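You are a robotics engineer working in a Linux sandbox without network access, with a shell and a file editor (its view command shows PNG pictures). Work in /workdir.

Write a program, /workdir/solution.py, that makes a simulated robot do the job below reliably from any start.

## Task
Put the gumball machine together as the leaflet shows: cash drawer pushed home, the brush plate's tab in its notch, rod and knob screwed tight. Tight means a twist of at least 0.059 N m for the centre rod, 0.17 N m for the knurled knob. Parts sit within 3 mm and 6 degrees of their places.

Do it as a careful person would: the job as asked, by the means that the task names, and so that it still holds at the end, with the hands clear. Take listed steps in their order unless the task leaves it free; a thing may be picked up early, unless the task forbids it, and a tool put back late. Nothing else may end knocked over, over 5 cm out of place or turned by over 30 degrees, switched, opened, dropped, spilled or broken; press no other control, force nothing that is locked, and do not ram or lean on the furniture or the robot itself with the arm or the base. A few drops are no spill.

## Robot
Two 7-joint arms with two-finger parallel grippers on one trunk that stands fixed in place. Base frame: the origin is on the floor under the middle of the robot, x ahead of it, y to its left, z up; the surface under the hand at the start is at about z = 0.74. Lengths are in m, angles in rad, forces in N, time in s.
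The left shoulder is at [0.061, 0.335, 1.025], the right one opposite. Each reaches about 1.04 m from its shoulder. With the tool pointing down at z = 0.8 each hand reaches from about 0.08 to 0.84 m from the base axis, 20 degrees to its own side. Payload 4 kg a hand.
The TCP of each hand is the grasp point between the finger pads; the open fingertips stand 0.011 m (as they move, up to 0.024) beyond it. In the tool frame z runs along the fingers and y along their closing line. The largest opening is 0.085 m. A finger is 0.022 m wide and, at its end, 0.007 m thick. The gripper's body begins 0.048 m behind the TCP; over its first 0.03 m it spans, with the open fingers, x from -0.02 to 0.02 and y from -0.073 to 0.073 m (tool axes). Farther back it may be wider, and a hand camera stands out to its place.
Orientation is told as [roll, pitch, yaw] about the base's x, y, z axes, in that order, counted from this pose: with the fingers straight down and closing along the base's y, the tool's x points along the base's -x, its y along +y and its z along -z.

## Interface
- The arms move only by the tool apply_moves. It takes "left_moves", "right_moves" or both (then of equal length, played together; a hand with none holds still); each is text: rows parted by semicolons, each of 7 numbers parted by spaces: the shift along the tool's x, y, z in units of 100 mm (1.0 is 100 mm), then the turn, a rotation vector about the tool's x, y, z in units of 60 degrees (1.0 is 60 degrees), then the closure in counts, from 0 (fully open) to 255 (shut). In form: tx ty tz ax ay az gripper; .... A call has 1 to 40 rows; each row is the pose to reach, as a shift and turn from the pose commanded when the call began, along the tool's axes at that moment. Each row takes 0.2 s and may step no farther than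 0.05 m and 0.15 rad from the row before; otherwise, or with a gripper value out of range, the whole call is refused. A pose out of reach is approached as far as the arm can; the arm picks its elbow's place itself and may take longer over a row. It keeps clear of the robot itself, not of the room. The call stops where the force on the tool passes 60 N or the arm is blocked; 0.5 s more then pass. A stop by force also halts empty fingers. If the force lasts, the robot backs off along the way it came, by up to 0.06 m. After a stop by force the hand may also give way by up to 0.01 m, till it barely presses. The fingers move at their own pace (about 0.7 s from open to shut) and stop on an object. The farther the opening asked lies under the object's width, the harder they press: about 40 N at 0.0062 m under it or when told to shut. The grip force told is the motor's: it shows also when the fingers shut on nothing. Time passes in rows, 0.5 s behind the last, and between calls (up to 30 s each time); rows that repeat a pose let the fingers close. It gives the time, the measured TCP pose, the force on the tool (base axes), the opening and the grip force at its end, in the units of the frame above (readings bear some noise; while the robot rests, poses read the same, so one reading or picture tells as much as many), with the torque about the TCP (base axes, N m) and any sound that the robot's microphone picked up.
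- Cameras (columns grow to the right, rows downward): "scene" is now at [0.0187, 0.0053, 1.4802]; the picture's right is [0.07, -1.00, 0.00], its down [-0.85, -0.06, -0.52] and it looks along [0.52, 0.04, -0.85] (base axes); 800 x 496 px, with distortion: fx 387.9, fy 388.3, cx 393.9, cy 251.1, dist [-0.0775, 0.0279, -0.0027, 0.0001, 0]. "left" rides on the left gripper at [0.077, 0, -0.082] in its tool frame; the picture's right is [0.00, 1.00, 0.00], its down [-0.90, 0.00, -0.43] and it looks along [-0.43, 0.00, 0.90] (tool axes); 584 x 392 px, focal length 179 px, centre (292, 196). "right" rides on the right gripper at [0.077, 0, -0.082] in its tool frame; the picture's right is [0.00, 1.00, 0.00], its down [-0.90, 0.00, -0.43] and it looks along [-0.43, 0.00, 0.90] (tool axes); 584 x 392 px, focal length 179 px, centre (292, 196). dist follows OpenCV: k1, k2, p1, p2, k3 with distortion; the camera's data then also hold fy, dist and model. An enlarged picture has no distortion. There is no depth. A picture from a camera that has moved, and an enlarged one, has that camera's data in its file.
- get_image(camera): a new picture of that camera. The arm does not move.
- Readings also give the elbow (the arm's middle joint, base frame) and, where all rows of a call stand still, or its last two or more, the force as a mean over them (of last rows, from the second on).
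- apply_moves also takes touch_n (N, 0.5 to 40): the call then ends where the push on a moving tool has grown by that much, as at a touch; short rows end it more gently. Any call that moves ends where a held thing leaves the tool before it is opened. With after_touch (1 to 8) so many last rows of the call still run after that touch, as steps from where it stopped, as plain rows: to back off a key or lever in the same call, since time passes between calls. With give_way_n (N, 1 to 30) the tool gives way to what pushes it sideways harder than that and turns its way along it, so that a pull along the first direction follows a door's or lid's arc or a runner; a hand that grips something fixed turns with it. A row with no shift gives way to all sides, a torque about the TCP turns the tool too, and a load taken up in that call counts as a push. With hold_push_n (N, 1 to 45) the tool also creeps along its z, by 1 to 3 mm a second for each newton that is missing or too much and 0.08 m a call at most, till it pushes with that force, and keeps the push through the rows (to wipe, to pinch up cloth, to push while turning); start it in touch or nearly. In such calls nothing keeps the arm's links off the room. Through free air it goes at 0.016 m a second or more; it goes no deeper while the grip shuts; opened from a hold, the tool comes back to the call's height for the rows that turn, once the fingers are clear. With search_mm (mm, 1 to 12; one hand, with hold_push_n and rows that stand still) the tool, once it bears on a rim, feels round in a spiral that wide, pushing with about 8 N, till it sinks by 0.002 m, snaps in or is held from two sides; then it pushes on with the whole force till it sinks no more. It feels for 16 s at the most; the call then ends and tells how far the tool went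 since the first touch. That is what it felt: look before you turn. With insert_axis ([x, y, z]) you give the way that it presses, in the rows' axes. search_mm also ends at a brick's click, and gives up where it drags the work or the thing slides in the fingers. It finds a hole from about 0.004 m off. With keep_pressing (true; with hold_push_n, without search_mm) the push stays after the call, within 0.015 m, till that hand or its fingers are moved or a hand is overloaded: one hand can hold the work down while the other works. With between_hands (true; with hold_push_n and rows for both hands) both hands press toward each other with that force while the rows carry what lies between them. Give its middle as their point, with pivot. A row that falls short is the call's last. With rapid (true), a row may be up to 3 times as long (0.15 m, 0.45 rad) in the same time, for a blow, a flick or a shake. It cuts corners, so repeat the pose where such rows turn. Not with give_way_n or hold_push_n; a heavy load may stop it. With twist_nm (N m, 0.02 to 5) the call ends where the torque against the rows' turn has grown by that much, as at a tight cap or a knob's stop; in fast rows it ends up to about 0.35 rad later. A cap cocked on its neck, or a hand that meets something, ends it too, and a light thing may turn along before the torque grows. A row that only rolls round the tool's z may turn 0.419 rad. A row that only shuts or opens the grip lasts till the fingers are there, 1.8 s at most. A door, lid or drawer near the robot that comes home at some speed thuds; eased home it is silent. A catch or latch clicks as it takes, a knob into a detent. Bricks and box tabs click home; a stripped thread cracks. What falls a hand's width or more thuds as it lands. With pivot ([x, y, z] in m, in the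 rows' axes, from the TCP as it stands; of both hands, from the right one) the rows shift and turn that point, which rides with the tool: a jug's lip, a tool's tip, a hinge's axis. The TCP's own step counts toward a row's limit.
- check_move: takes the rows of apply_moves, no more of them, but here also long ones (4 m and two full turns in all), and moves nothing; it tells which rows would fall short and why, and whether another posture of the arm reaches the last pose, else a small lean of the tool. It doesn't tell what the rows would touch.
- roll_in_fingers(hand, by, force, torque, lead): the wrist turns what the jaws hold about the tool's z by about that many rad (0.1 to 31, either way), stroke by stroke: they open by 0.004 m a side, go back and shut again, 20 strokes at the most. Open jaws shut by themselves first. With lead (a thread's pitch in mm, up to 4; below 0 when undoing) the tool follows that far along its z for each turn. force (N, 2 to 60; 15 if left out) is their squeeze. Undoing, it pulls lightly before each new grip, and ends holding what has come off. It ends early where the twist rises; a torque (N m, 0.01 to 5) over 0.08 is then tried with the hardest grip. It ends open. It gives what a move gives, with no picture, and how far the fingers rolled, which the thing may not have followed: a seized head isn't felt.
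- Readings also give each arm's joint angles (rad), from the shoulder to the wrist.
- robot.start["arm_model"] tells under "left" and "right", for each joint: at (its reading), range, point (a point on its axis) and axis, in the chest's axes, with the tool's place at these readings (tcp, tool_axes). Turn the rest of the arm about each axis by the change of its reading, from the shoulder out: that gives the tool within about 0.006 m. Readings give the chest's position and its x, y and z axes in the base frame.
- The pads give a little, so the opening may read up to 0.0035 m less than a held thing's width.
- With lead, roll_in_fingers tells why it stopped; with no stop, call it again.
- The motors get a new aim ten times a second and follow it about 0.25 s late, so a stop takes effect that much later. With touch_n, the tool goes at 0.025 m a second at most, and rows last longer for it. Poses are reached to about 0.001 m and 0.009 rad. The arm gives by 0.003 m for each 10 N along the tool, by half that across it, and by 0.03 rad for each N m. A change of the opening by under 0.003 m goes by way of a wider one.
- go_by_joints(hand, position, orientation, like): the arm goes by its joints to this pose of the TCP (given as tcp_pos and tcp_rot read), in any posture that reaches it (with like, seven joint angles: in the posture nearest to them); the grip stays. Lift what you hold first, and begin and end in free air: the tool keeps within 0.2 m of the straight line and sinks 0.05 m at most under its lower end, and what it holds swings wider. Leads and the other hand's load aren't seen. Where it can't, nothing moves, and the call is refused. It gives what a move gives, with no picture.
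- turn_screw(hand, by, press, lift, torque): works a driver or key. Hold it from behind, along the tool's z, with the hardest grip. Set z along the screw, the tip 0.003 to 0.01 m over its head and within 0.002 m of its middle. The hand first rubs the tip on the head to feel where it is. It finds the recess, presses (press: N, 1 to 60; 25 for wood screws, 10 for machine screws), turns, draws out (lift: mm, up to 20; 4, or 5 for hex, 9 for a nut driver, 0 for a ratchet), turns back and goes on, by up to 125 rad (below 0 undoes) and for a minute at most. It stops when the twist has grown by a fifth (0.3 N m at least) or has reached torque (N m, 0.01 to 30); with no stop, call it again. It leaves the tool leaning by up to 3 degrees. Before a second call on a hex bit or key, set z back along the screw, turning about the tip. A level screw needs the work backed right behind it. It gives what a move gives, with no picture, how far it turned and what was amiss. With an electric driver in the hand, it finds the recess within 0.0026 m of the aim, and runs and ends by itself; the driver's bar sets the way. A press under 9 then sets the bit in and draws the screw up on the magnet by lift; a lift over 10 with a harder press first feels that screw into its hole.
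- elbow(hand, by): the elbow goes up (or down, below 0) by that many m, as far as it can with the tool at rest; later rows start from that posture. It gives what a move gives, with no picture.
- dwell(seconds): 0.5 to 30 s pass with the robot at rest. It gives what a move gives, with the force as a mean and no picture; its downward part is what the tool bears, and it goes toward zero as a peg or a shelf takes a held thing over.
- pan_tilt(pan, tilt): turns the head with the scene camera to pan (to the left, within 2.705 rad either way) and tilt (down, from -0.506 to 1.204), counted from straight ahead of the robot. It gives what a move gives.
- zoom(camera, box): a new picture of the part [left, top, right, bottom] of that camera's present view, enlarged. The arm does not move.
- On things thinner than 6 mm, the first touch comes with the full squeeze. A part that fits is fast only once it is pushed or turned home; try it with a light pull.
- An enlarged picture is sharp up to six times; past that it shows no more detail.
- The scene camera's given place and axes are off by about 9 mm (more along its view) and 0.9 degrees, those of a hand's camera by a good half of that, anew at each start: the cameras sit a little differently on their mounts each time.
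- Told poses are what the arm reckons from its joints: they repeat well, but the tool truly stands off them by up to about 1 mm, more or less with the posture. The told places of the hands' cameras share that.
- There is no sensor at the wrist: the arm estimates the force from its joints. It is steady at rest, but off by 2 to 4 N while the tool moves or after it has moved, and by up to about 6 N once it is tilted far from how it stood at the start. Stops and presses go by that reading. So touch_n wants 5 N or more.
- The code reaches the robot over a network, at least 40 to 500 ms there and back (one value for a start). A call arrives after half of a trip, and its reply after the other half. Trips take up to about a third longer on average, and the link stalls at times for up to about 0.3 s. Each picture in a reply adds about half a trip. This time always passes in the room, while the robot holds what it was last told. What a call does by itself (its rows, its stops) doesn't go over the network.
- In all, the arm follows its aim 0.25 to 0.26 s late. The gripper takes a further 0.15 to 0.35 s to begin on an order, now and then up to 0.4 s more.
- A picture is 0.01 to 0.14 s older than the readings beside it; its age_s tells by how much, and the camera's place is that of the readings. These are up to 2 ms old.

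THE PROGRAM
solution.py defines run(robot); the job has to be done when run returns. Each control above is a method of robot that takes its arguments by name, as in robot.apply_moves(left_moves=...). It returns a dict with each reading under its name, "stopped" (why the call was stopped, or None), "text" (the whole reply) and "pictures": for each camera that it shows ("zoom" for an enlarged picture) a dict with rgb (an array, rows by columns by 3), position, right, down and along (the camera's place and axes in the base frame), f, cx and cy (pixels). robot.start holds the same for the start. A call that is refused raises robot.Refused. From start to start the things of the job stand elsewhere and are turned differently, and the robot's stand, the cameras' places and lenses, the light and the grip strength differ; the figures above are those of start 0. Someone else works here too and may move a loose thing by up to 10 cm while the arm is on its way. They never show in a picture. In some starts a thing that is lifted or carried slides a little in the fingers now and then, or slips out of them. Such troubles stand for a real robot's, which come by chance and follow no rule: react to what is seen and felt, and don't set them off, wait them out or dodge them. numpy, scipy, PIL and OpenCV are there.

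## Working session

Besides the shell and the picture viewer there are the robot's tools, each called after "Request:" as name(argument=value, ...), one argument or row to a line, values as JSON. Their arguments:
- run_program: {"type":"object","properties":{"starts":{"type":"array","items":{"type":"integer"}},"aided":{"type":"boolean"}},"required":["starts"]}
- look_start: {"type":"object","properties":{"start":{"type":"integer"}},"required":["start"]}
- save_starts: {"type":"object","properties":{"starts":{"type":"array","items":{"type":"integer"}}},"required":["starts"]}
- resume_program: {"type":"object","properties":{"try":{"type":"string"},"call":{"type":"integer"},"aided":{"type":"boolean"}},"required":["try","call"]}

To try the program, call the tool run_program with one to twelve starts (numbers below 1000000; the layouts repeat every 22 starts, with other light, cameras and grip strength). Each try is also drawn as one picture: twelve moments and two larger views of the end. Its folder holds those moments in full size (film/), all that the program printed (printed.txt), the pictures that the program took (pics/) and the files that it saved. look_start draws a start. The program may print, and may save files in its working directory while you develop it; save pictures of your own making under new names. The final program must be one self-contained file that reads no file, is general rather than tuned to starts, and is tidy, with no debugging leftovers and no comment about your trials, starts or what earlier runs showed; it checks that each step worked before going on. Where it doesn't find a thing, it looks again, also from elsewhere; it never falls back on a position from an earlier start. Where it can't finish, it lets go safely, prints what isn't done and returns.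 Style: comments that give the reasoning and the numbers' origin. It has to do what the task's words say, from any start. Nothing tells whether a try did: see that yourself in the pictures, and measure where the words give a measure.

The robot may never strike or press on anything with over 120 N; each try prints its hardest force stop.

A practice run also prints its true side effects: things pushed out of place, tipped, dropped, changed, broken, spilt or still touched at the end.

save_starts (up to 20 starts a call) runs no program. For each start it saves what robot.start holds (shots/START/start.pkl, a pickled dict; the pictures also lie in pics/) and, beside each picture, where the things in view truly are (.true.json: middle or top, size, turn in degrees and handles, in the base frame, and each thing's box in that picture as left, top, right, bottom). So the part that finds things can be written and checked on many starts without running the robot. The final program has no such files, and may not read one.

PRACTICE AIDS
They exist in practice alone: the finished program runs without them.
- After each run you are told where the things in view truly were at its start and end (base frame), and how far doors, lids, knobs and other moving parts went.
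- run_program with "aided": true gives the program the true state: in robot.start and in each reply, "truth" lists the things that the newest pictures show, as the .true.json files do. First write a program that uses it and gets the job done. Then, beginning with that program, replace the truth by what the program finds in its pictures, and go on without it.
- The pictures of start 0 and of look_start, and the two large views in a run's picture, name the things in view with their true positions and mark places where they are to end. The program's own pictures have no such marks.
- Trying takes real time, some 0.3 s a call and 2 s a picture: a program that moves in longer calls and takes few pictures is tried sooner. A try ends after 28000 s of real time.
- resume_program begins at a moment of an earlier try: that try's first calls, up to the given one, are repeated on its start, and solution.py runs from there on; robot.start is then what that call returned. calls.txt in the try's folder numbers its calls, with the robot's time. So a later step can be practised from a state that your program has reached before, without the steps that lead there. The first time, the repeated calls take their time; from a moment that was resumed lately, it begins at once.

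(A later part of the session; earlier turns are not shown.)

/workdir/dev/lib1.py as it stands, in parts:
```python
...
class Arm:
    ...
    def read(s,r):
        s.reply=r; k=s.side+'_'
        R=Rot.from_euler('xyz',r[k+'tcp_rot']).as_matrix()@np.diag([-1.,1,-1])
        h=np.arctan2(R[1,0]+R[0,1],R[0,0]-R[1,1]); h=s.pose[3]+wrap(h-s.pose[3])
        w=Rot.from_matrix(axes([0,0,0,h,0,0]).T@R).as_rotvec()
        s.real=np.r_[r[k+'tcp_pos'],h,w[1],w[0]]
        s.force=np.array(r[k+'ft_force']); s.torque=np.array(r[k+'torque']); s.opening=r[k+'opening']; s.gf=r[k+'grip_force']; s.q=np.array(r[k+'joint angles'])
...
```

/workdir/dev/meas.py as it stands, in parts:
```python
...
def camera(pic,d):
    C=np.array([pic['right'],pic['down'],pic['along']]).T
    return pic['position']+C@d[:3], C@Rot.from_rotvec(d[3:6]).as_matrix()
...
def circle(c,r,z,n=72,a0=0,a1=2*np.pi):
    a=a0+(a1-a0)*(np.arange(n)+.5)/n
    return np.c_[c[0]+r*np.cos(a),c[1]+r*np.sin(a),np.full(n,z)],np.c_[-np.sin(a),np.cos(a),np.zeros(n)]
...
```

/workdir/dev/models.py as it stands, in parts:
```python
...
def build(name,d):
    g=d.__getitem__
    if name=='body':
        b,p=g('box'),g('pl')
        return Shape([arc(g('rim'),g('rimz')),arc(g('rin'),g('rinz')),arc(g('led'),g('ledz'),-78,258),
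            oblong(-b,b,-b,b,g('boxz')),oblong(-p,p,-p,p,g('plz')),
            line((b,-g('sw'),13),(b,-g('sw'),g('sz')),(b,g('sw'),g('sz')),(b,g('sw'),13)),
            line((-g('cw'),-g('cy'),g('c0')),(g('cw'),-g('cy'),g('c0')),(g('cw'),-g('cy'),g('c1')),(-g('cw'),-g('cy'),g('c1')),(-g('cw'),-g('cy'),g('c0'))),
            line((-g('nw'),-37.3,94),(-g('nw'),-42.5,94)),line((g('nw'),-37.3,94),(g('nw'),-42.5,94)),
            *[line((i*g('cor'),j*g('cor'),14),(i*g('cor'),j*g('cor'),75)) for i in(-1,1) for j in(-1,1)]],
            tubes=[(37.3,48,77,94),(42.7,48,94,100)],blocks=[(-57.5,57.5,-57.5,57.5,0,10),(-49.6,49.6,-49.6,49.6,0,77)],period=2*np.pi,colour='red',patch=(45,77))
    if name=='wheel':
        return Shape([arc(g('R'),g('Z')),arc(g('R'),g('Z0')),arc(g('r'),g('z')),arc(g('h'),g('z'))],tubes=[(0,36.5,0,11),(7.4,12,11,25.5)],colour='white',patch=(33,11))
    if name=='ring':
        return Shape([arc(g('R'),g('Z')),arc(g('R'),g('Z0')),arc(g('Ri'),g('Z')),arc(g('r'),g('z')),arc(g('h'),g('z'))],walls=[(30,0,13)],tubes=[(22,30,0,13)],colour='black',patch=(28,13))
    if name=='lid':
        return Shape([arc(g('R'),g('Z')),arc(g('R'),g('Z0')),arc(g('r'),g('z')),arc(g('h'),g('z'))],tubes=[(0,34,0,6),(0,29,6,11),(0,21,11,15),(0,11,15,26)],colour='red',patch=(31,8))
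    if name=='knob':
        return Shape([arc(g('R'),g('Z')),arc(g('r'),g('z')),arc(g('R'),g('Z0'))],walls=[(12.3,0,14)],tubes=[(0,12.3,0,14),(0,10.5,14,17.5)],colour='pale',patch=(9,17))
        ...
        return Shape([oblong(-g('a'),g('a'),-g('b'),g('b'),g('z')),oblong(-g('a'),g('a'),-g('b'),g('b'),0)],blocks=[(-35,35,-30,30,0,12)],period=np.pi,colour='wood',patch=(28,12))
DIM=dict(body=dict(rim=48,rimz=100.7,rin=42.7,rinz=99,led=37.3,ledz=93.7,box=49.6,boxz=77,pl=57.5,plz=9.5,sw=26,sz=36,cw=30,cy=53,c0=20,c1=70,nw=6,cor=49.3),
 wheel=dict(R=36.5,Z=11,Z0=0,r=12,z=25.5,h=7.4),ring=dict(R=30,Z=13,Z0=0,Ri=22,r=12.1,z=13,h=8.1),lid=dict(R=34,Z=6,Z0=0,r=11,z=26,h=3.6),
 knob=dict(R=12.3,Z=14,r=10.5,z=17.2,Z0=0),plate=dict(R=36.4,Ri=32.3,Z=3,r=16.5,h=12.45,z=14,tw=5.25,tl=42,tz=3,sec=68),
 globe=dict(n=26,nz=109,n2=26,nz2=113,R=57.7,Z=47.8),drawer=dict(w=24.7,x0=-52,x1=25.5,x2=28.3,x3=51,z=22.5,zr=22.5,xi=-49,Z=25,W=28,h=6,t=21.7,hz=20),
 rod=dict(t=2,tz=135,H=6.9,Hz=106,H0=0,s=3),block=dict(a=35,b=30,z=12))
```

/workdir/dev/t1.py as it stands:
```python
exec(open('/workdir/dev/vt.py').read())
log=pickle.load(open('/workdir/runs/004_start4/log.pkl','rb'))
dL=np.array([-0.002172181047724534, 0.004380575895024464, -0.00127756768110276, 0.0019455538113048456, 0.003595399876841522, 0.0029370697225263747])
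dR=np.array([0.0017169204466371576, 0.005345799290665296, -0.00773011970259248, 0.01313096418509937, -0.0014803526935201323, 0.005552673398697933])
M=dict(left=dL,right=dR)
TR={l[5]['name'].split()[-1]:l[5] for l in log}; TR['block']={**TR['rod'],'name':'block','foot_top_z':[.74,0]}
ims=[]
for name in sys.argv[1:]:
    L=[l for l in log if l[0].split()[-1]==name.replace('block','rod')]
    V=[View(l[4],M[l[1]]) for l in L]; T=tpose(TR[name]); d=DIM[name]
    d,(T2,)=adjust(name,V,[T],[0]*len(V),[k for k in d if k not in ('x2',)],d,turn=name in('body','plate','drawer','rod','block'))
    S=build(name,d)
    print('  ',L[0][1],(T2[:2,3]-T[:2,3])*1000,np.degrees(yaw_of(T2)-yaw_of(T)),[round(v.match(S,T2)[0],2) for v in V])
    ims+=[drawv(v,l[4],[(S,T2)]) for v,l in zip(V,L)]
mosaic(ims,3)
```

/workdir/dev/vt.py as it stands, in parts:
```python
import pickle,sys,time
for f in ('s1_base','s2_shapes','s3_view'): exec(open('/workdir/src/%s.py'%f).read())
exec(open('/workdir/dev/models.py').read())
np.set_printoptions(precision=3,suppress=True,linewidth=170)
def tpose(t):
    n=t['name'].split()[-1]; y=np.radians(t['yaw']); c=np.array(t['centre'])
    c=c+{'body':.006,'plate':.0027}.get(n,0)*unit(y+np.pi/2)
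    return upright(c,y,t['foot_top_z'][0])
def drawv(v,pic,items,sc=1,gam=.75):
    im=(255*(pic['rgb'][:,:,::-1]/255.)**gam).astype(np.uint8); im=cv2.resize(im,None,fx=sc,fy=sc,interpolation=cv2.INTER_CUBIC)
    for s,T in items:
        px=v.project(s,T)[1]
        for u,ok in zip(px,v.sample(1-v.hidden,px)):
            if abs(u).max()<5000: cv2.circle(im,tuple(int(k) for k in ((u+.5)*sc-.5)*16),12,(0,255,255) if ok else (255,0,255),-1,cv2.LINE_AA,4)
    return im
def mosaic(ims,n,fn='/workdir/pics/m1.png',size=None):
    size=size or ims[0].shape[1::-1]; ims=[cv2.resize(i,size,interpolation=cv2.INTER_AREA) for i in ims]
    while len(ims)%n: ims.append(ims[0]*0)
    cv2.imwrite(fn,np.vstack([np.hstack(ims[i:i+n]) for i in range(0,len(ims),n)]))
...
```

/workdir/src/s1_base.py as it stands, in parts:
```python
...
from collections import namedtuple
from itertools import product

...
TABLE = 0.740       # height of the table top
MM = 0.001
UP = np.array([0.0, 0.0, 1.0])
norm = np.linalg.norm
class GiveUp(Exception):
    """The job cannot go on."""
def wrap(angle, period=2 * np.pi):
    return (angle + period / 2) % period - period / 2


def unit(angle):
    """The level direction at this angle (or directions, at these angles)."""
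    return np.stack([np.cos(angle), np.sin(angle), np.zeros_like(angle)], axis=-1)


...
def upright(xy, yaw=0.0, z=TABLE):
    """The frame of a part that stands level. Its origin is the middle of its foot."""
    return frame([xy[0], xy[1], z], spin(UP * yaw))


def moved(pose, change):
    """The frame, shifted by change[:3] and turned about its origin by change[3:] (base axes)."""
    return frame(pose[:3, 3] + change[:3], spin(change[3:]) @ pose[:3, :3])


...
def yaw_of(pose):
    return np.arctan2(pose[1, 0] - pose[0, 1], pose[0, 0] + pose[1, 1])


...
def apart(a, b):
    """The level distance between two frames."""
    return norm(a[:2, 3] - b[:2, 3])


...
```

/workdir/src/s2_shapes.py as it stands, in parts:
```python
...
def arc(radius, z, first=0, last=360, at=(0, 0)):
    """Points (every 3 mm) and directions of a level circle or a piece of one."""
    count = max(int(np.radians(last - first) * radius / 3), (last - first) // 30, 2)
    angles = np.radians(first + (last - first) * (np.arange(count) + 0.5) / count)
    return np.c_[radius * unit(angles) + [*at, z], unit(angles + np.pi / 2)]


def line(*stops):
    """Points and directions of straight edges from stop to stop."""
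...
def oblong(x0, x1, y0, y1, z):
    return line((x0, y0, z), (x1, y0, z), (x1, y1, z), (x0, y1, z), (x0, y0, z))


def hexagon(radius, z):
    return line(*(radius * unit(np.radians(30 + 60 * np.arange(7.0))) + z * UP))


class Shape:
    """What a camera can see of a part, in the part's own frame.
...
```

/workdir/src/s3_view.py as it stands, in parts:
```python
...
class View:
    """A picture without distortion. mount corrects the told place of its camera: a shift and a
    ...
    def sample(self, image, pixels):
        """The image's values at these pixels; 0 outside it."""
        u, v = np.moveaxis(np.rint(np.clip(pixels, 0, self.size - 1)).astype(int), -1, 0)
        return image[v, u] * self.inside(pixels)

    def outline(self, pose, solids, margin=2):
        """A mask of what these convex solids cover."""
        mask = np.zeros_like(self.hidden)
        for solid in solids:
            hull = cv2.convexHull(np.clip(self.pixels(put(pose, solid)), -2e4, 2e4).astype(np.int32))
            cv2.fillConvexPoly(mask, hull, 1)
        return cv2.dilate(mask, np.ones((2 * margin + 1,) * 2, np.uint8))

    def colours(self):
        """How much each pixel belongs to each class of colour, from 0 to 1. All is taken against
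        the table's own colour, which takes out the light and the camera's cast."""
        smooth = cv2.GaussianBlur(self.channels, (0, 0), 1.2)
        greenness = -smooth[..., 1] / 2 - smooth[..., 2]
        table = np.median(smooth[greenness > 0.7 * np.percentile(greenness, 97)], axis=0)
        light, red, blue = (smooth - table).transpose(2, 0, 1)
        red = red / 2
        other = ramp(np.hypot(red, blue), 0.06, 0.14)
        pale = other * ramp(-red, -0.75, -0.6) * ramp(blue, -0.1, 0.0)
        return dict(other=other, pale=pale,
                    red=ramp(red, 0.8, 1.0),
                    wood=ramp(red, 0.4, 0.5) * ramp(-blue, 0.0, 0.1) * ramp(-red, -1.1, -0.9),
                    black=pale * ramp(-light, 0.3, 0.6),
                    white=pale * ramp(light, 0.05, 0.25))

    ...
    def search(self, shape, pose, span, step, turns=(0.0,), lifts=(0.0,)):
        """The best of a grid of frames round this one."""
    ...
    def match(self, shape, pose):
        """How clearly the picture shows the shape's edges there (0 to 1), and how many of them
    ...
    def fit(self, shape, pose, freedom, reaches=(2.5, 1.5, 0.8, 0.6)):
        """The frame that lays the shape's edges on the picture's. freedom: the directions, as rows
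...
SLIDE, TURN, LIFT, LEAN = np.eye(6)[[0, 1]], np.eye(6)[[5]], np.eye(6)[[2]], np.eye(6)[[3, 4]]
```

View /workdir/pics/m1.png

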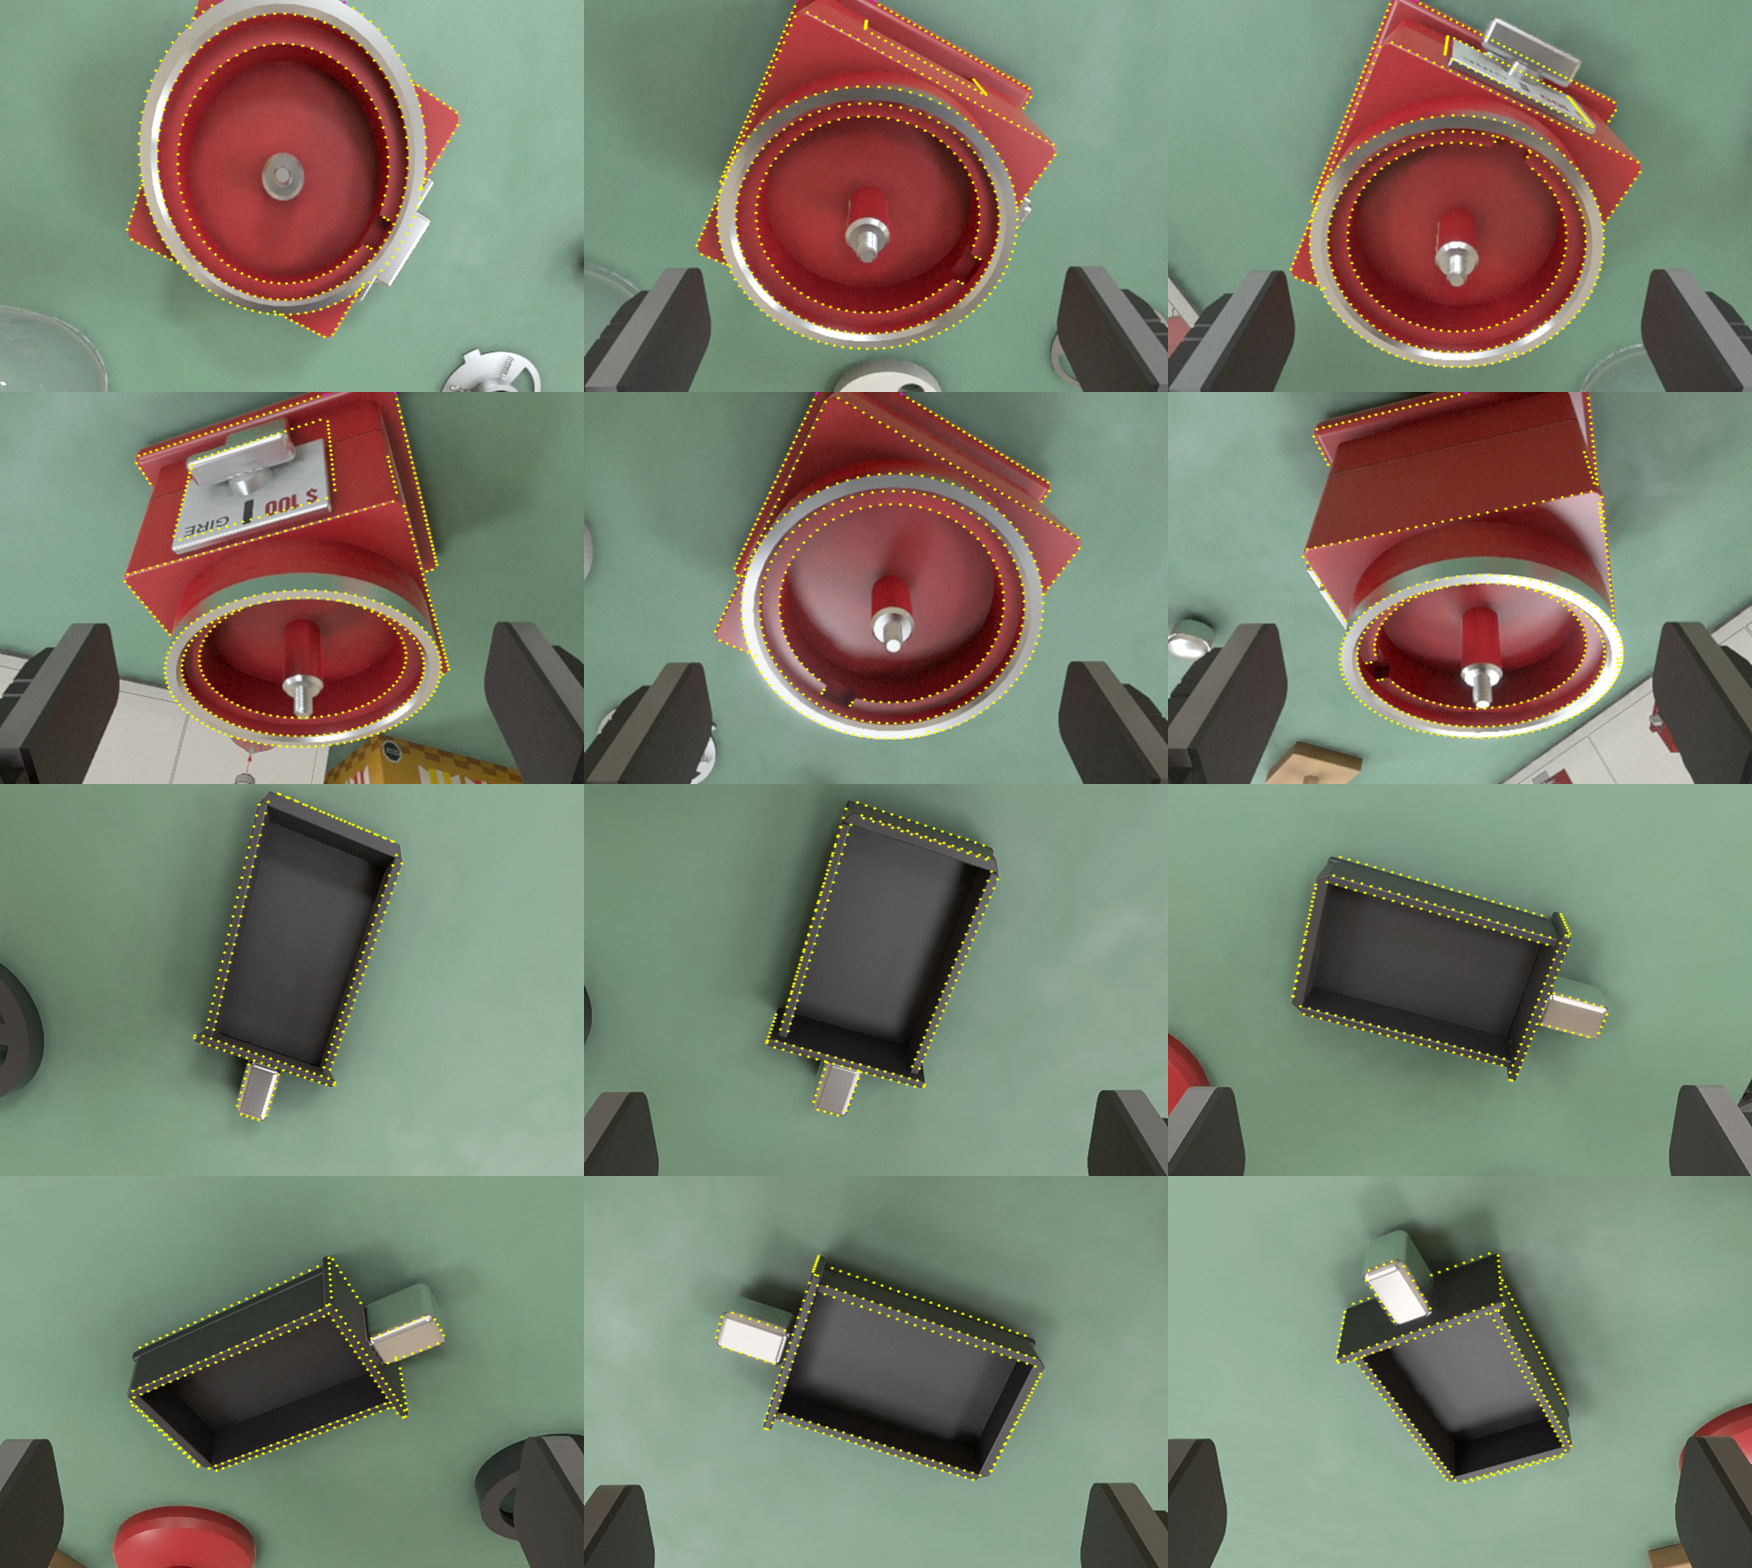

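```bash
cd /workdir/dev; python3 - <<'E'
s=open('models.py').read()
s=s.replace("line((-g('nw'),-37.3,94)","oblong(-g('hw'),g('hw'),-g('h1'),-g('h0'),g('hz')),line((-g('nw'),-37.3,94)")
s=s.replace("cw=30,cy=53,c0=20,c1=70,nw=6,cor=49.3","cw=29.5,cy=53,c0=31,c1=70,nw=6,cor=49,hw=20,h0=62,h1=69,hz=51").replace("pl=57.5,plz=9.5","pl=57.3,plz=10").replace("xi=-49","xi=-47.5").replace("z=22.5,zr=22.5","z=22,zr=20.5")
s=s.replace("(-49.6,49.6,-49.6,49.6,0,77)]","(-49.6,49.6,-49.6,49.6,0,77),(-20,20,-69,-62,42,51)]")
open('models.py','w').write(s)
E
python3 t1.py drawer body; python3 - <<'E'
import cv2
im=cv2.imread('/workdir/pics/m1.png'); cv2.imwrite('/workdir/pics/m1.png',cv2.resize(cv2.hconcat([im[784:1176,1168:],im[1176:,:584]]),None,fx=1.5,fy=1.5,interpolation=cv2.INTER_CUBIC))
E
```

```text
drawer med 0.129 w=24.68 x0=-52.02 x1=25.77 x3=51.05 z=22.23 zr=20.72 xi=-47.93 Z=25.50 W=27.75 h=6.12 t=22.09 hz=21.09
   right [-1.188  0.174] -0.40076340583418696 [np.float64(0.83), np.float64(0.84), np.float64(0.79), np.float64(0.57), np.float64(0.81), np.float64(0.67)]
body med 0.167 rim=48.01 rimz=100.72 rin=42.58 rinz=98.84 led=37.25 ledz=93.67 box=49.51 boxz=77.32 pl=57.08 plz=11.56 sw=27.19 sz=46.01 cw=29.61 cy=51.57 c0=32.59 c1=68.51 nw=5.76 cor=48.37 hw=21.40 h0=60.68 h1=67.75 hz=51.70
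   left [ 0.296 -1.685] -0.11132352667588842 [np.float64(0.74), np.float64(0.65), np.float64(0.62), np.float64(0.66), np.float64(0.74), np.float64(0.57)]
```

View /workdir/pics/m1.png

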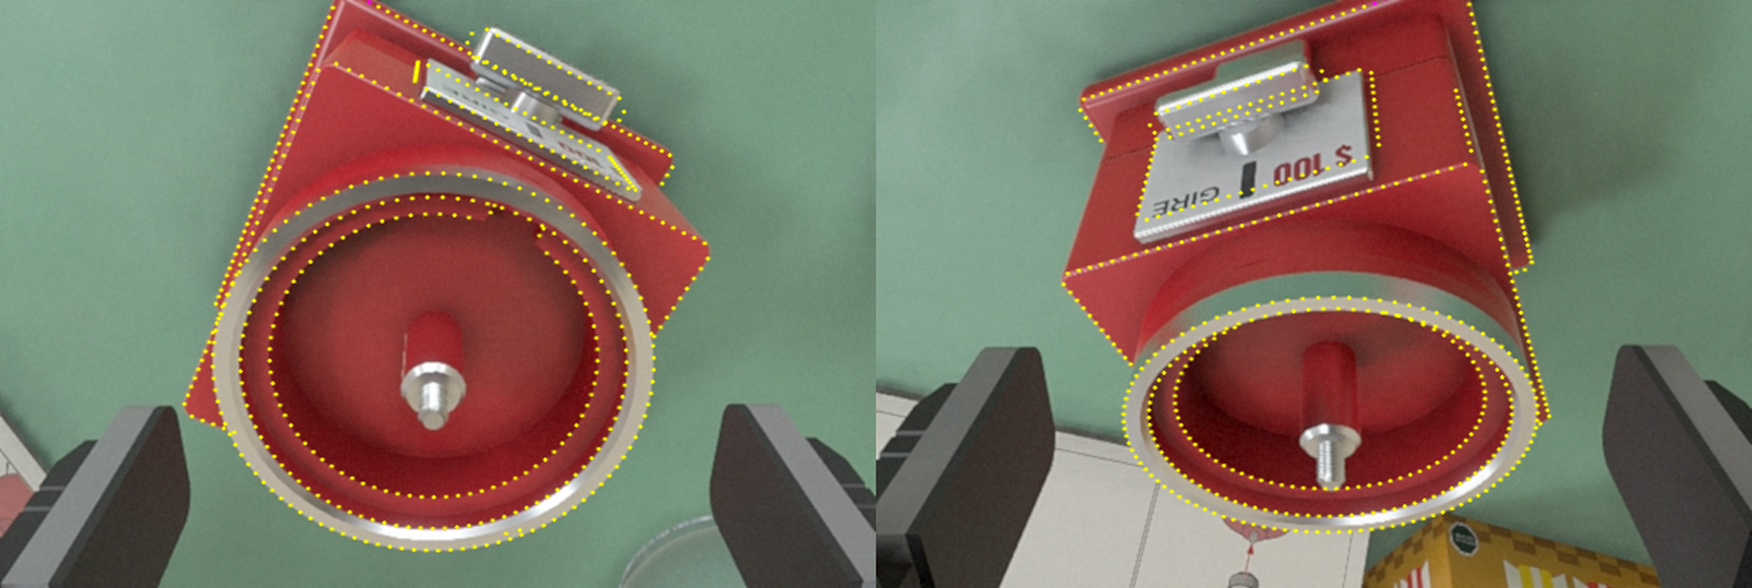

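```bash
cd /workdir/dev; sed -i "s/cw=29.5,cy=53,c0=31,c1=70,nw=6,cor=49,hw=20,h0=62,h1=69,hz=51/cw=28,cy=53,c0=32,c1=75,nw=6,cor=49,hw=19,h0=63,h1=70,hz=58/; s/(-20,20,-69,-62,42,51)/(-19,19,-70,-63,47,57)/" models.py; python3 t1.py drawer body | tail -2; python3 - <<'E'
import cv2
im=cv2.imread('/workdir/pics/m1.png'); cv2.imwrite('/workdir/pics/m1.png',cv2.resize(cv2.hconcat([im[784:1176,1168:],im[1176:,:584]]),None,fx=1.3,fy=1.3,interpolation=cv2.INTER_CUBIC))
E
```

```text
body med 0.169 rim=48.01 rimz=100.72 rin=42.58 rinz=98.84 led=37.25 ledz=93.67 box=49.50 boxz=77.33 pl=57.07 plz=11.60 sw=27.20 sz=46.03 cw=28.74 cy=52.78 c0=33.99 c1=75.73 nw=5.73 cor=48.41 hw=18.57 h0=61.91 h1=69.52 hz=57.55
   left [ 0.295 -1.68 ] -0.1300164254262022 [np.float64(0.71), np.float64(0.63), np.float64(0.63), np.float64(0.7), np.float64(0.73), np.float64(0.58)]
```

View /workdir/pics/m1.png

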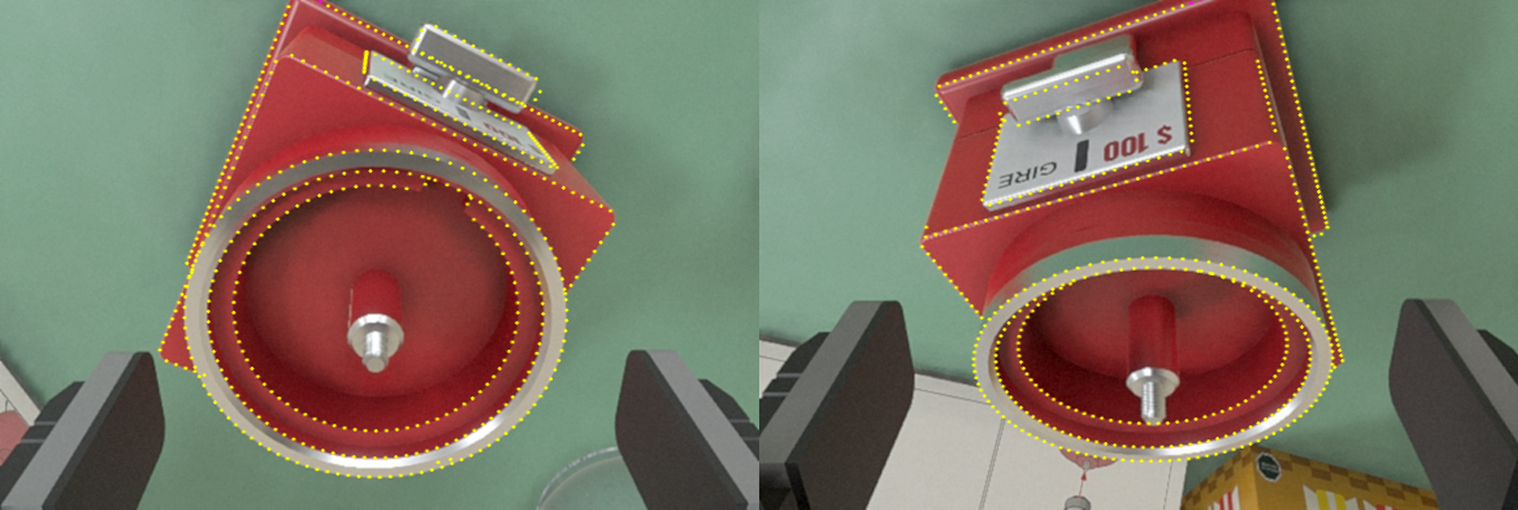

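```bash
cd /workdir/src; cat >> s2_shapes.py <<'E'

# All sizes are measured in hand-camera pictures. Chrome sides mirror the table, so chrome parts
# are known mainly by their top edges.
# The body's x points out of the drawer's slot, its -y to the notch and the coin handle.
BODY = dict(
    edges=[arc(48, 100.7), arc(42.6, 98.9),                                 # chrome rim
           oblong(-49.5, 49.5, -49.5, 49.5, 77.3), oblong(-57.2, 57.2, -57.2, 57.2, 11),
           line((-28.7, -52.8, 34), (28.7, -52.8, 34), (28.7, -52.8, 75.7),
                (-28.7, -52.8, 75.7), (-28.7, -52.8, 34)),                  # coin plate
           oblong(-18.6, 18.6, -69.5, -62, 57.5)],                          # coin handle
    tubes=[(37.3, 48, 77, 94), (42.7, 48, 94, 100)],
    blocks=[(-57.5, 57.5, -57.5, 57.5, 0, 11), (-49.5, 49.5, -49.5, 49.5, 0, 77),
            (-18.6, 18.6, -69.5, -62, 47, 57)],
    period=2 * np.pi, colour='red', patch=(55, 45))
SHAPES = dict(
    body=Shape(**{**BODY, 'edges': BODY['edges'] + [
        arc(37.3, 93.7, -80, 260),                                          # ledge, with the notch
        line((49.5, -26.5, 13), (49.5, -26.5, 36), (49.5, 26.5, 36), (49.5, 26.5, 13))]}),
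    # The drawer's x points to its handle.
    drawer=Shape([line((25.8, -24.7, 21.6), (-50, -24.7, 21.6)), line((25.8, 24.7, 21.6), (-50, 24.7, 21.6)),
                  line((-52, -22.7, 20), (-52, 22.7, 20)),
                  line((25.8, -22.1, 21.6), (-48, -22.1, 21.6), (-48, 22.1, 21.6), (25.8, 22.1, 21.6)),
                  line((25.8, -24.7, 0), (-52, -24.7, 0), (-52, 24.7, 0), (25.8, 24.7, 0)),
                  oblong(25.8, 28.3, -27.8, 27.8, 24.9),
                  line((28.3, -27.8, 24.9), (28.3, -27.8, 0), (28.3, 27.8, 0), (28.3, 27.8, 24.9)),
                  line((28.3, -6, 20.4), (51, -6, 20.4), (51, 6, 20.4), (28.3, 6, 20.4))],
                 blocks=[(-52, 25.8, -24.7, 24.7, 0, 21), (25.8, 28.3, -27.8, 27.8, 0, 24.9),
                         (28.3, 52, -6, 6, 4, 20)],
                 period=2 * np.pi, colour='black', patch=(27, 12)),
    wheel=Shape([arc(36.55, 11), arc(36.55, 0), arc(12, 25.5), arc(7.4, 25.5)],
                tubes=[(0, 36.5, 0, 11), (7.4, 12, 11, 25.5)], colour='white', patch=(35, 11)),
    # The plate's -y points to its tab.
    plate=Shape([arc(36.4, 3, -80, 260), arc(32.2, 3, -18, 198), arc(16.5, 14.1), arc(12.4, 14.1),
                 line((-5.3, -36, 3), (-5.3, -42, 3), (5.3, -42, 3), (5.3, -36, 3)),
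                 line((17, -6.1, 3), (30, -10.8, 3)), line((-17, -6.1, 3), (-30, -10.8, 3))],
                tubes=[(32.3, 36.4, 0, 3), (12.4, 16.5, 0, 14)],
                period=2 * np.pi, colour='pale', patch=(35, 3)),
    rod=Shape([arc(2, 135), hexagon(6.85, 106), hexagon(6.85, 0),
               *(line(6.85 * unit(a), 6.85 * unit(a) + 106 * UP) for a in np.radians(30 + 60 * np.arange(6)))],
              walls=[(3, 107, 134)], tubes=[(0, 6.2, 0, 106), (0, 3, 106, 135)], period=np.pi / 3),
    block=Shape([oblong(-35, 35, -30, 30, 11.7), oblong(-35, 35, -30, 30, 0)],
                blocks=[(-35, 35, -30, 30, 0, 11.7)], period=np.pi, colour='wood', patch=(32, 12)),
    globe=Shape([arc(26.1, 109.4), arc(25.4, 112.5)], walls=[(26.1, 100, 113)], ball=(57.7, 47.8, 8, 98),
                colour='pale', patch=(52, 48)),
    ring=Shape([arc(29.8, 13), arc(29.8, 0), arc(21.9, 13), arc(12, 13), arc(8.1, 13)],
               walls=[(29.8, 0, 13)], tubes=[(22, 29.8, 0, 13)], colour='black', patch=(29, 10)),
    lid=Shape([arc(33.9, 5.9), arc(33.9, 0), arc(11, 26), arc(3.6, 26)],
              tubes=[(0, 34, 0, 6), (0, 29, 6, 11), (0, 21, 11, 15), (0, 11, 15, 26)],
              colour='red', patch=(33, 8)),
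    knob=Shape([arc(12.25, 14), arc(10.5, 17.1), arc(12.25, 1)], walls=[(12.25, 0, 14)],
               tubes=[(0, 12.3, 0, 14), (0, 10.5, 14, 17.1)], colour='pale', patch=(11, 16)))
FILLED_BODY = Shape(**BODY)     # without the edges that mounted parts cover
PEG = 0.012                     # the rod stands this high on its block

E
cat > s4_find.py <<'E'

# ---------------------------------------------------------------- finding things

CELL = 0.004
CELLS = np.stack(np.meshgrid(np.arange(0.1, 1.3, CELL), np.arange(-0.9, 0.9, CELL), [TABLE],
                             indexing='ij'), axis=-1)[:, :, 0]


def lookup(chart, points):
    """The values that a chart over CELLS has under these points."""
    index = np.rint((points[..., :2] - CELLS[0, 0, :2]) / CELL).astype(int)
    index = np.clip(index, 0, np.array(chart.shape) - 1)
    return chart[index[..., 0], index[..., 1]]


def disc(radius):
    size = 2 * round(radius / CELL) + 1
    return cv2.getStructuringElement(cv2.MORPH_ELLIPSE, (size, size))


def depth_in(mask):
    """How far each cell lies inside the mask; below 0 outside."""
    inner, outer = (cv2.distanceTransform(m.astype(np.uint8), cv2.DIST_L2, 5) for m in (mask, ~mask))
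    return (inner - outer) * CELL


class Table:
    """Charts of the table, from a picture of the scene camera.

    top:  how far a cell lies inside the free table top.
    room: how far it is from anything tall. Whatever ends the view of the green top (leaflet,
          cartons, wall) counts as tall, and so does all that is behind it.
    """

    def __init__(self, view, parts):
        pixels = view.pixels(CELLS)
        green = view.sample(view.colours['other'] < 0.5, pixels).astype(np.uint8)
        count, labels = cv2.connectedComponents(cv2.morphologyEx(green, cv2.MORPH_OPEN, disc(0.008)))
        if count < 2:
            raise GiveUp('the table is not in sight')
        green = labels == 1 + np.bincount(labels[labels > 0] - 1).argmax()
        hull = cv2.fillConvexPoly(np.zeros(green.shape, np.uint8),
                                  cv2.convexHull(cv2.findNonZero(green.astype(np.uint8))), 1) > 0
        offset = (CELLS - view.eye)[..., :2]
        distance = norm(offset, axis=2)
        ray = np.rint((np.arctan2(offset[..., 1], offset[..., 0]) + np.pi) / 0.012).astype(int)
        far = np.full(ray.max() + 1, distance[green].min() + 0.1)
        np.maximum.at(far, ray[green], distance[green])
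        # Where a part ends the view, the table goes on as far as on both sides of it.
        covered = sum((view.outline(pose, SHAPES[name].solids, 6) for name, pose in parts.items()),
                      view.hidden) > 0
        cut = view.sample(covered, pixels) & (abs(distance - far[ray]) < 0.01)
        clear = np.setdiff1d(np.arange(len(far)), ray[cut])
        for i in np.unique(ray[cut]):
            after = np.searchsorted(clear, i)
            far[i] = max(far[i], far[clear[max(after - 1, 0):after + 1]].min())
        low = distance <= far[ray]
        for name, pose in parts.items():
            low |= norm((CELLS - pose[:3, 3])[..., :2], axis=2) < SHAPES[name].radius
        self.top, self.room = depth_in(hull & low), depth_in(low)


def turns_of(shape, step, width=np.inf):
    """Turns so close that the shape's rim moves by about one step from each to the next."""
    if not shape.period:
        return [0.0]
    half = min(shape.period / 2, width)
    count = int(np.ceil(half * shape.radius / step))
    return np.linspace(-half, half, 2 * count + 1)


def settle_on(view, shape, pose, span, turn=0.1):
    """The frame of a standing part that is known to within span and turn."""
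    step = max(span / 6, 1.5 * MM)
    pose = view.search(shape, pose, span, step, turns_of(shape, step, turn))
    if step > 2 * MM:
        pose = view.search(shape, pose, step, 1.5 * MM, turns_of(shape, 1.5 * MM, step / shape.radius))
    return view.fit(shape, pose, np.r_[SLIDE, TURN] if shape.period else SLIDE)


def candidates(view, name, allowed):
    """Frames where the picture may show this part standing, with their matches, the best first.
    Patches of the part's colour and size are proposed, and the edges decide."""
    shape = SHAPES[name]
    radius, height = np.array(shape.patch) * MM
    colour = view.sample(view.colours[shape.colour] * (1 - view.hidden), view.pixels(CELLS + height * UP))
    inner, outer = (cv2.filter2D(colour.astype(np.float32), -1, disc(r) / disc(r).sum())
                    for r in (radius, 1.6 * radius))
    score = (inner - 0.7 * outer) * allowed
    peaks = np.argwhere((score == cv2.dilate(score, disc(0.6 * radius))) & (score > 0.35 * score.max())
                        & (score > 0.06))
    found = []
    for i, j in sorted(peaks, key=lambda at: -score[at[0], at[1]])[:5]:
        pose = settle_on(view, shape, upright(CELLS[i, j]), max(0.45 * shape.radius, 0.01), np.inf)
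        found.append((view.match(shape, pose)[0], pose))
    return sorted(found, key=lambda entry: -entry[0])

E
python3 - <<'E'
s=open('s3_view.py').read()
s=s.replace("    def colours(self):","    @cached_property\n    def colours(self):")
open('s3_view.py','w').write(s)
s=open('s1_base.py').read()
s=s.replace("from itertools","from functools import cached_property\nfrom itertools")
open('s1_base.py','w').write(s)
s=open('../dev/vt.py').read()
s=s.replace("'s3_view')","'s3_view','s4_find')")
open('../dev/vt.py','w').write(s)
E
cat > ../dev/t3.py <<'E'
exec(open('/workdir/dev/vt.py').read())
def stitch(Z,k):
    f=Z[0]['f']*k
    lo=np.min([[-z['cx']/z['f'],-z['cy']/z['f']] for z in Z],0); hi=np.max([[(z['rgb'].shape[1]-z['cx'])/z['f'],(z['rgb'].shape[0]-z['cy'])/z['f']] for z in Z],0)
    W,H=((hi-lo)*f).astype(int); acc=np.zeros((H,W,3));w=np.zeros((H,W,1))
    for z in Z:
        s=f/z['f']; M=np.array([[s,0,-lo[0]*f-.5-s*(z['cx']-.5)],[0,s,-lo[1]*f-.5-s*(z['cy']-.5)]])
        m=cv2.warpAffine(cv2.distanceTransform(np.pad(np.ones(np.array(z['rgb'].shape[:2])-2,np.uint8),1),cv2.DIST_L2,3),M,(int(W),int(H)))[...,None]
        acc+=m*cv2.warpAffine(z['rgb'],M,(int(W),int(H)));w+=m
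    im=acc/np.maximum(w,1e-6)
    if k<1: im=cv2.GaussianBlur(im,(0,0),0.7)+np.random.randn(H,W,3)*1.5
    return {**Z[0],'rgb':np.clip(im,0,255).astype(np.uint8),'f':f,'cx':-lo[0]*f,'cy':-lo[1]*f}
k=float(sys.argv[1]); ims=[]; maps=[]
for i in range(12):
    t0=time.time()
    L=pickle.load(open(f'/workdir/runs/007_start{i}/log.pkl','rb')); pic=stitch(L['zoom'],k); v=View(pic,np.zeros(6))
    TR={t['name'].split()[-1]:tpose(t) for t in L['truth']}; TR['block']=TR['rod']
    tb=Table(v,{}); parts={}; out=''
    for n in 'body block lid wheel drawer ring plate globe knob'.split():
        allowed=(tb.top>-(0.07 if n in('body','globe') else 0.03))
        c=candidates(v,n,allowed)
        if not c: out+=' %s NONE'%n; continue
        m,T=c[0]; e=apart(T,TR[n])*1000 if n in TR else -1
        ey=np.degrees(wrap(yaw_of(T)-yaw_of(TR[n]),SHAPES[n].period)) if SHAPES[n].period and n in TR else 0
        out+=' %s %.2f/%.2f%s%s'%(n,m,c[1][0] if len(c)>1 else 0,' E%d'%e if e>30 or e<0 else '',' Y%d'%ey if abs(ey)>8 else '')
        if m>0.3:
            parts[n]=T; v.hidden|=v.outline(T,SHAPES[n].solids)
            if n=='block': parts['rod']=moved(T,np.r_[0,0,PEG,0,0,0]); v.hidden|=v.outline(parts['rod'],SHAPES['rod'].solids)
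    print(i,'%.1fs'%(time.time()-t0),out)
    v.hidden[:]=0; tb=Table(v,parts)
    im=drawv(v,pic,[(SHAPES[n],T) for n,T in parts.items()])
    for ch,col in((tb.top,(255,0,0)),(tb.room,(0,0,255))):
        for u in v.pixels(CELLS[(ch>0)&(ch<.005)]): cv2.circle(im,tuple(int(x) for x in u),2,col,-1)
    ims.append(im)
mosaic(ims,3,size=(640,400))
E
cd ../dev; python3 t3.py 1; python3 t3.py 0.55
```

```text
0 8.2s  body 0.46/0.19 block 0.77/0.37 lid 0.63/0.19 wheel 0.67/0.15 drawer 0.42/0.25 E496 Y-167 ring 0.75/0.26 plate 0.18/0.16 E440 Y-117 globe 0.15/0.13 E418 knob 0.49/0.24 E32
1 8.4s  body 0.53/0.18 Y90 block 0.81/0.39 lid 0.77/0.23 wheel 0.60/0.17 drawer 0.65/0.65 ring 0.70/0.22 plate 0.61/0.16 globe 0.42/0.11 knob 0.39/0.14
2 8.0s  body 0.54/0.17 E30 Y-179 block 0.67/0.39 lid 0.63/0.23 E31 wheel 0.66/0.16 drawer 0.56/0.36 ring 0.21/0.09 E327 plate 0.33/0.16 E741 Y-34 globe 0.11/0.10 E746 knob 0.54/0.15
3 8.6s  body 0.60/0.60 block 0.84/0.38 lid 0.75/0.27 wheel 0.81/0.16 drawer 0.40/0.31 E401 Y-70 ring 0.75/0.14 plate 0.21/0.19 E593 Y-125 globe 0.51/0.10 knob 0.56/0.15
4 8.2s  body 0.59/0.32 block 0.77/0.42 lid 0.61/0.24 wheel 0.67/0.16 drawer 0.40/0.30 E444 Y-116 ring 0.62/0.22 plate 0.22/0.21 E287 Y68 globe 0.18/0.17 E578 knob 0.53/0.23
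5 8.3s  body 0.48/0.48 block 0.84/0.38 lid 0.70/0.20 wheel 0.67/0.18 drawer 0.58/0.36 ring 0.72/0.19 plate 0.17/0.17 E503 Y-68 globe 0.18/0.12 E495 knob 0.42/0.20
6 8.5s  body 0.54/0.46 block 0.82/0.33 lid 0.64/0.19 wheel 0.69/0.19 drawer 0.57/0.40 ring 0.73/0.20 plate 0.16/0.15 E660 Y51 globe 0.11/0.10 E300 knob 0.49/0.18
7 8.2s  body 0.61/0.50 block 0.80/0.37 lid 0.73/0.20 wheel 0.81/0.22 drawer 0.39/0.36 E368 Y-124 ring 0.75/0.19 plate 0.23/0.21 E649 Y129 globe 0.16/0.16 E274 knob 0.46/0.17
8 9.0s  body 0.37/0.22 block 0.81/0.37 lid 0.72/0.19 wheel 0.59/0.16 drawer 0.53/0.35 ring 0.75/0.18 plate 0.16/0.16 E293 Y-46 globe 0.23/0.15 E199 knob 0.50/0.23
9 9.0s  body 0.62/0.19 block 0.80/0.42 lid 0.74/0.21 wheel 0.81/0.14 drawer 0.39/0.31 E367 Y-69 ring 0.76/0.15 plate 0.23/0.21 E588 Y-20 globe 0.11/0.10 E201 knob 0.49/0.19
10 9.0s  body 0.49/0.45 Y93 block 0.79/0.40 lid 0.74/0.24 wheel 0.67/0.13 drawer 0.59/0.51 ring 0.75/0.09 plate 0.18/0.14 E820 Y-34 globe 0.44/0.12 knob 0.58/0.17
11 9.2s  body 0.60/0.21 block 0.79/0.40 lid 0.74/0.21 wheel 0.82/0.12 drawer 0.70/0.40 ring 0.76/0.20 plate 0.16/0.13 E306 globe 0.10/0.09 E868 knob 0.53/0.20
0 8.2s  body 0.43/0.24 block 0.77/0.38 lid 0.69/0.23 wheel 0.65/0.17 drawer 0.43/0.32 E495 Y-167 ring 0.71/0.28 plate 0.24/0.17 E444 Y-91 globe 0.15/0.12 E461 knob 0.48/0.48 E32
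1 8.3s  body 0.55/0.55 block 0.76/0.34 lid 0.78/0.22 wheel 0.57/0.15 drawer 0.62/0.62 ring 0.65/0.22 plate 0.58/0.20 globe 0.40/0.12 knob 0.36/0.20
2 8.2s  body 0.61/0.19 E30 block 0.77/0.40 lid 0.69/0.27 E31 wheel 0.71/0.16 drawer 0.59/0.45 ring 0.66/0.24 plate 0.66/0.18 E35 globe 0.14/0.09 E655 knob 0.52/0.17
3 8.3s  body 0.54/0.48 block 0.79/0.39 lid 0.69/0.29 wheel 0.71/0.17 drawer 0.45/0.33 E401 Y-70 ring 0.65/0.18 plate 0.76/0.23 globe 0.48/0.14 knob 0.53/0.23
4 7.9s  body 0.53/0.30 E30 Y179 block 0.78/0.38 lid 0.73/0.27 wheel 0.69/0.18 drawer 0.43/0.42 E443 Y-116 ring 0.59/0.23 plate 0.59/0.25 globe 0.21/0.18 E859 knob 0.48/0.24
5 8.2s  body 0.52/0.52 block 0.83/0.35 lid 0.70/0.24 wheel 0.60/0.22 drawer 0.59/0.38 ring 0.59/0.21 plate 0.21/0.19 E658 Y-72 globe 0.12/0.11 E451 knob 0.38/0.29
6 8.3s  body 0.54/0.28 block 0.35/0.34 E552 Y-81 lid 0.61/0.23 wheel 0.68/0.21 drawer 0.60/0.42 ring 0.62/0.25 plate 0.62/0.19 globe 0.12/0.12 E300 knob 0.49/0.23
7 8.3s  body 0.51/0.42 block 0.82/0.34 lid 0.71/0.23 wheel 0.68/0.27 drawer 0.41/0.41 Y177 ring 0.66/0.18 plate 0.55/0.20 globe 0.38/0.20 knob 0.46/0.24
8 8.6s  body 0.40/0.29 block 0.79/0.37 lid 0.75/0.21 wheel 0.65/0.18 drawer 0.59/0.38 ring 0.69/0.20 plate 0.17/0.15 E641 Y-42 globe 0.23/0.18 E198 knob 0.51/0.28
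9 8.7s  body 0.61/0.25 block 0.83/0.40 lid 0.70/0.24 wheel 0.75/0.18 drawer 0.45/0.43 E367 Y-68 ring 0.65/0.18 plate 0.22/0.20 E589 Y-25 globe 0.13/0.12 E457 knob 0.47/0.26
10 8.4s  body 0.50/0.49 Y-178 block 0.79/0.32 lid 0.73/0.24 wheel 0.66/0.16 drawer 0.54/0.53 ring 0.68/0.10 plate 0.52/0.18 globe 0.41/0.11 knob 0.61/0.22
11 9.1s  body 0.63/0.26 block 0.81/0.40 lid 0.71/0.25 wheel 0.66/0.15 drawer 0.60/0.45 ring 0.65/0.25 plate 0.16/0.14 E284 Y-121 globe 0.12/0.09 E481 knob 0.50/0.25
```

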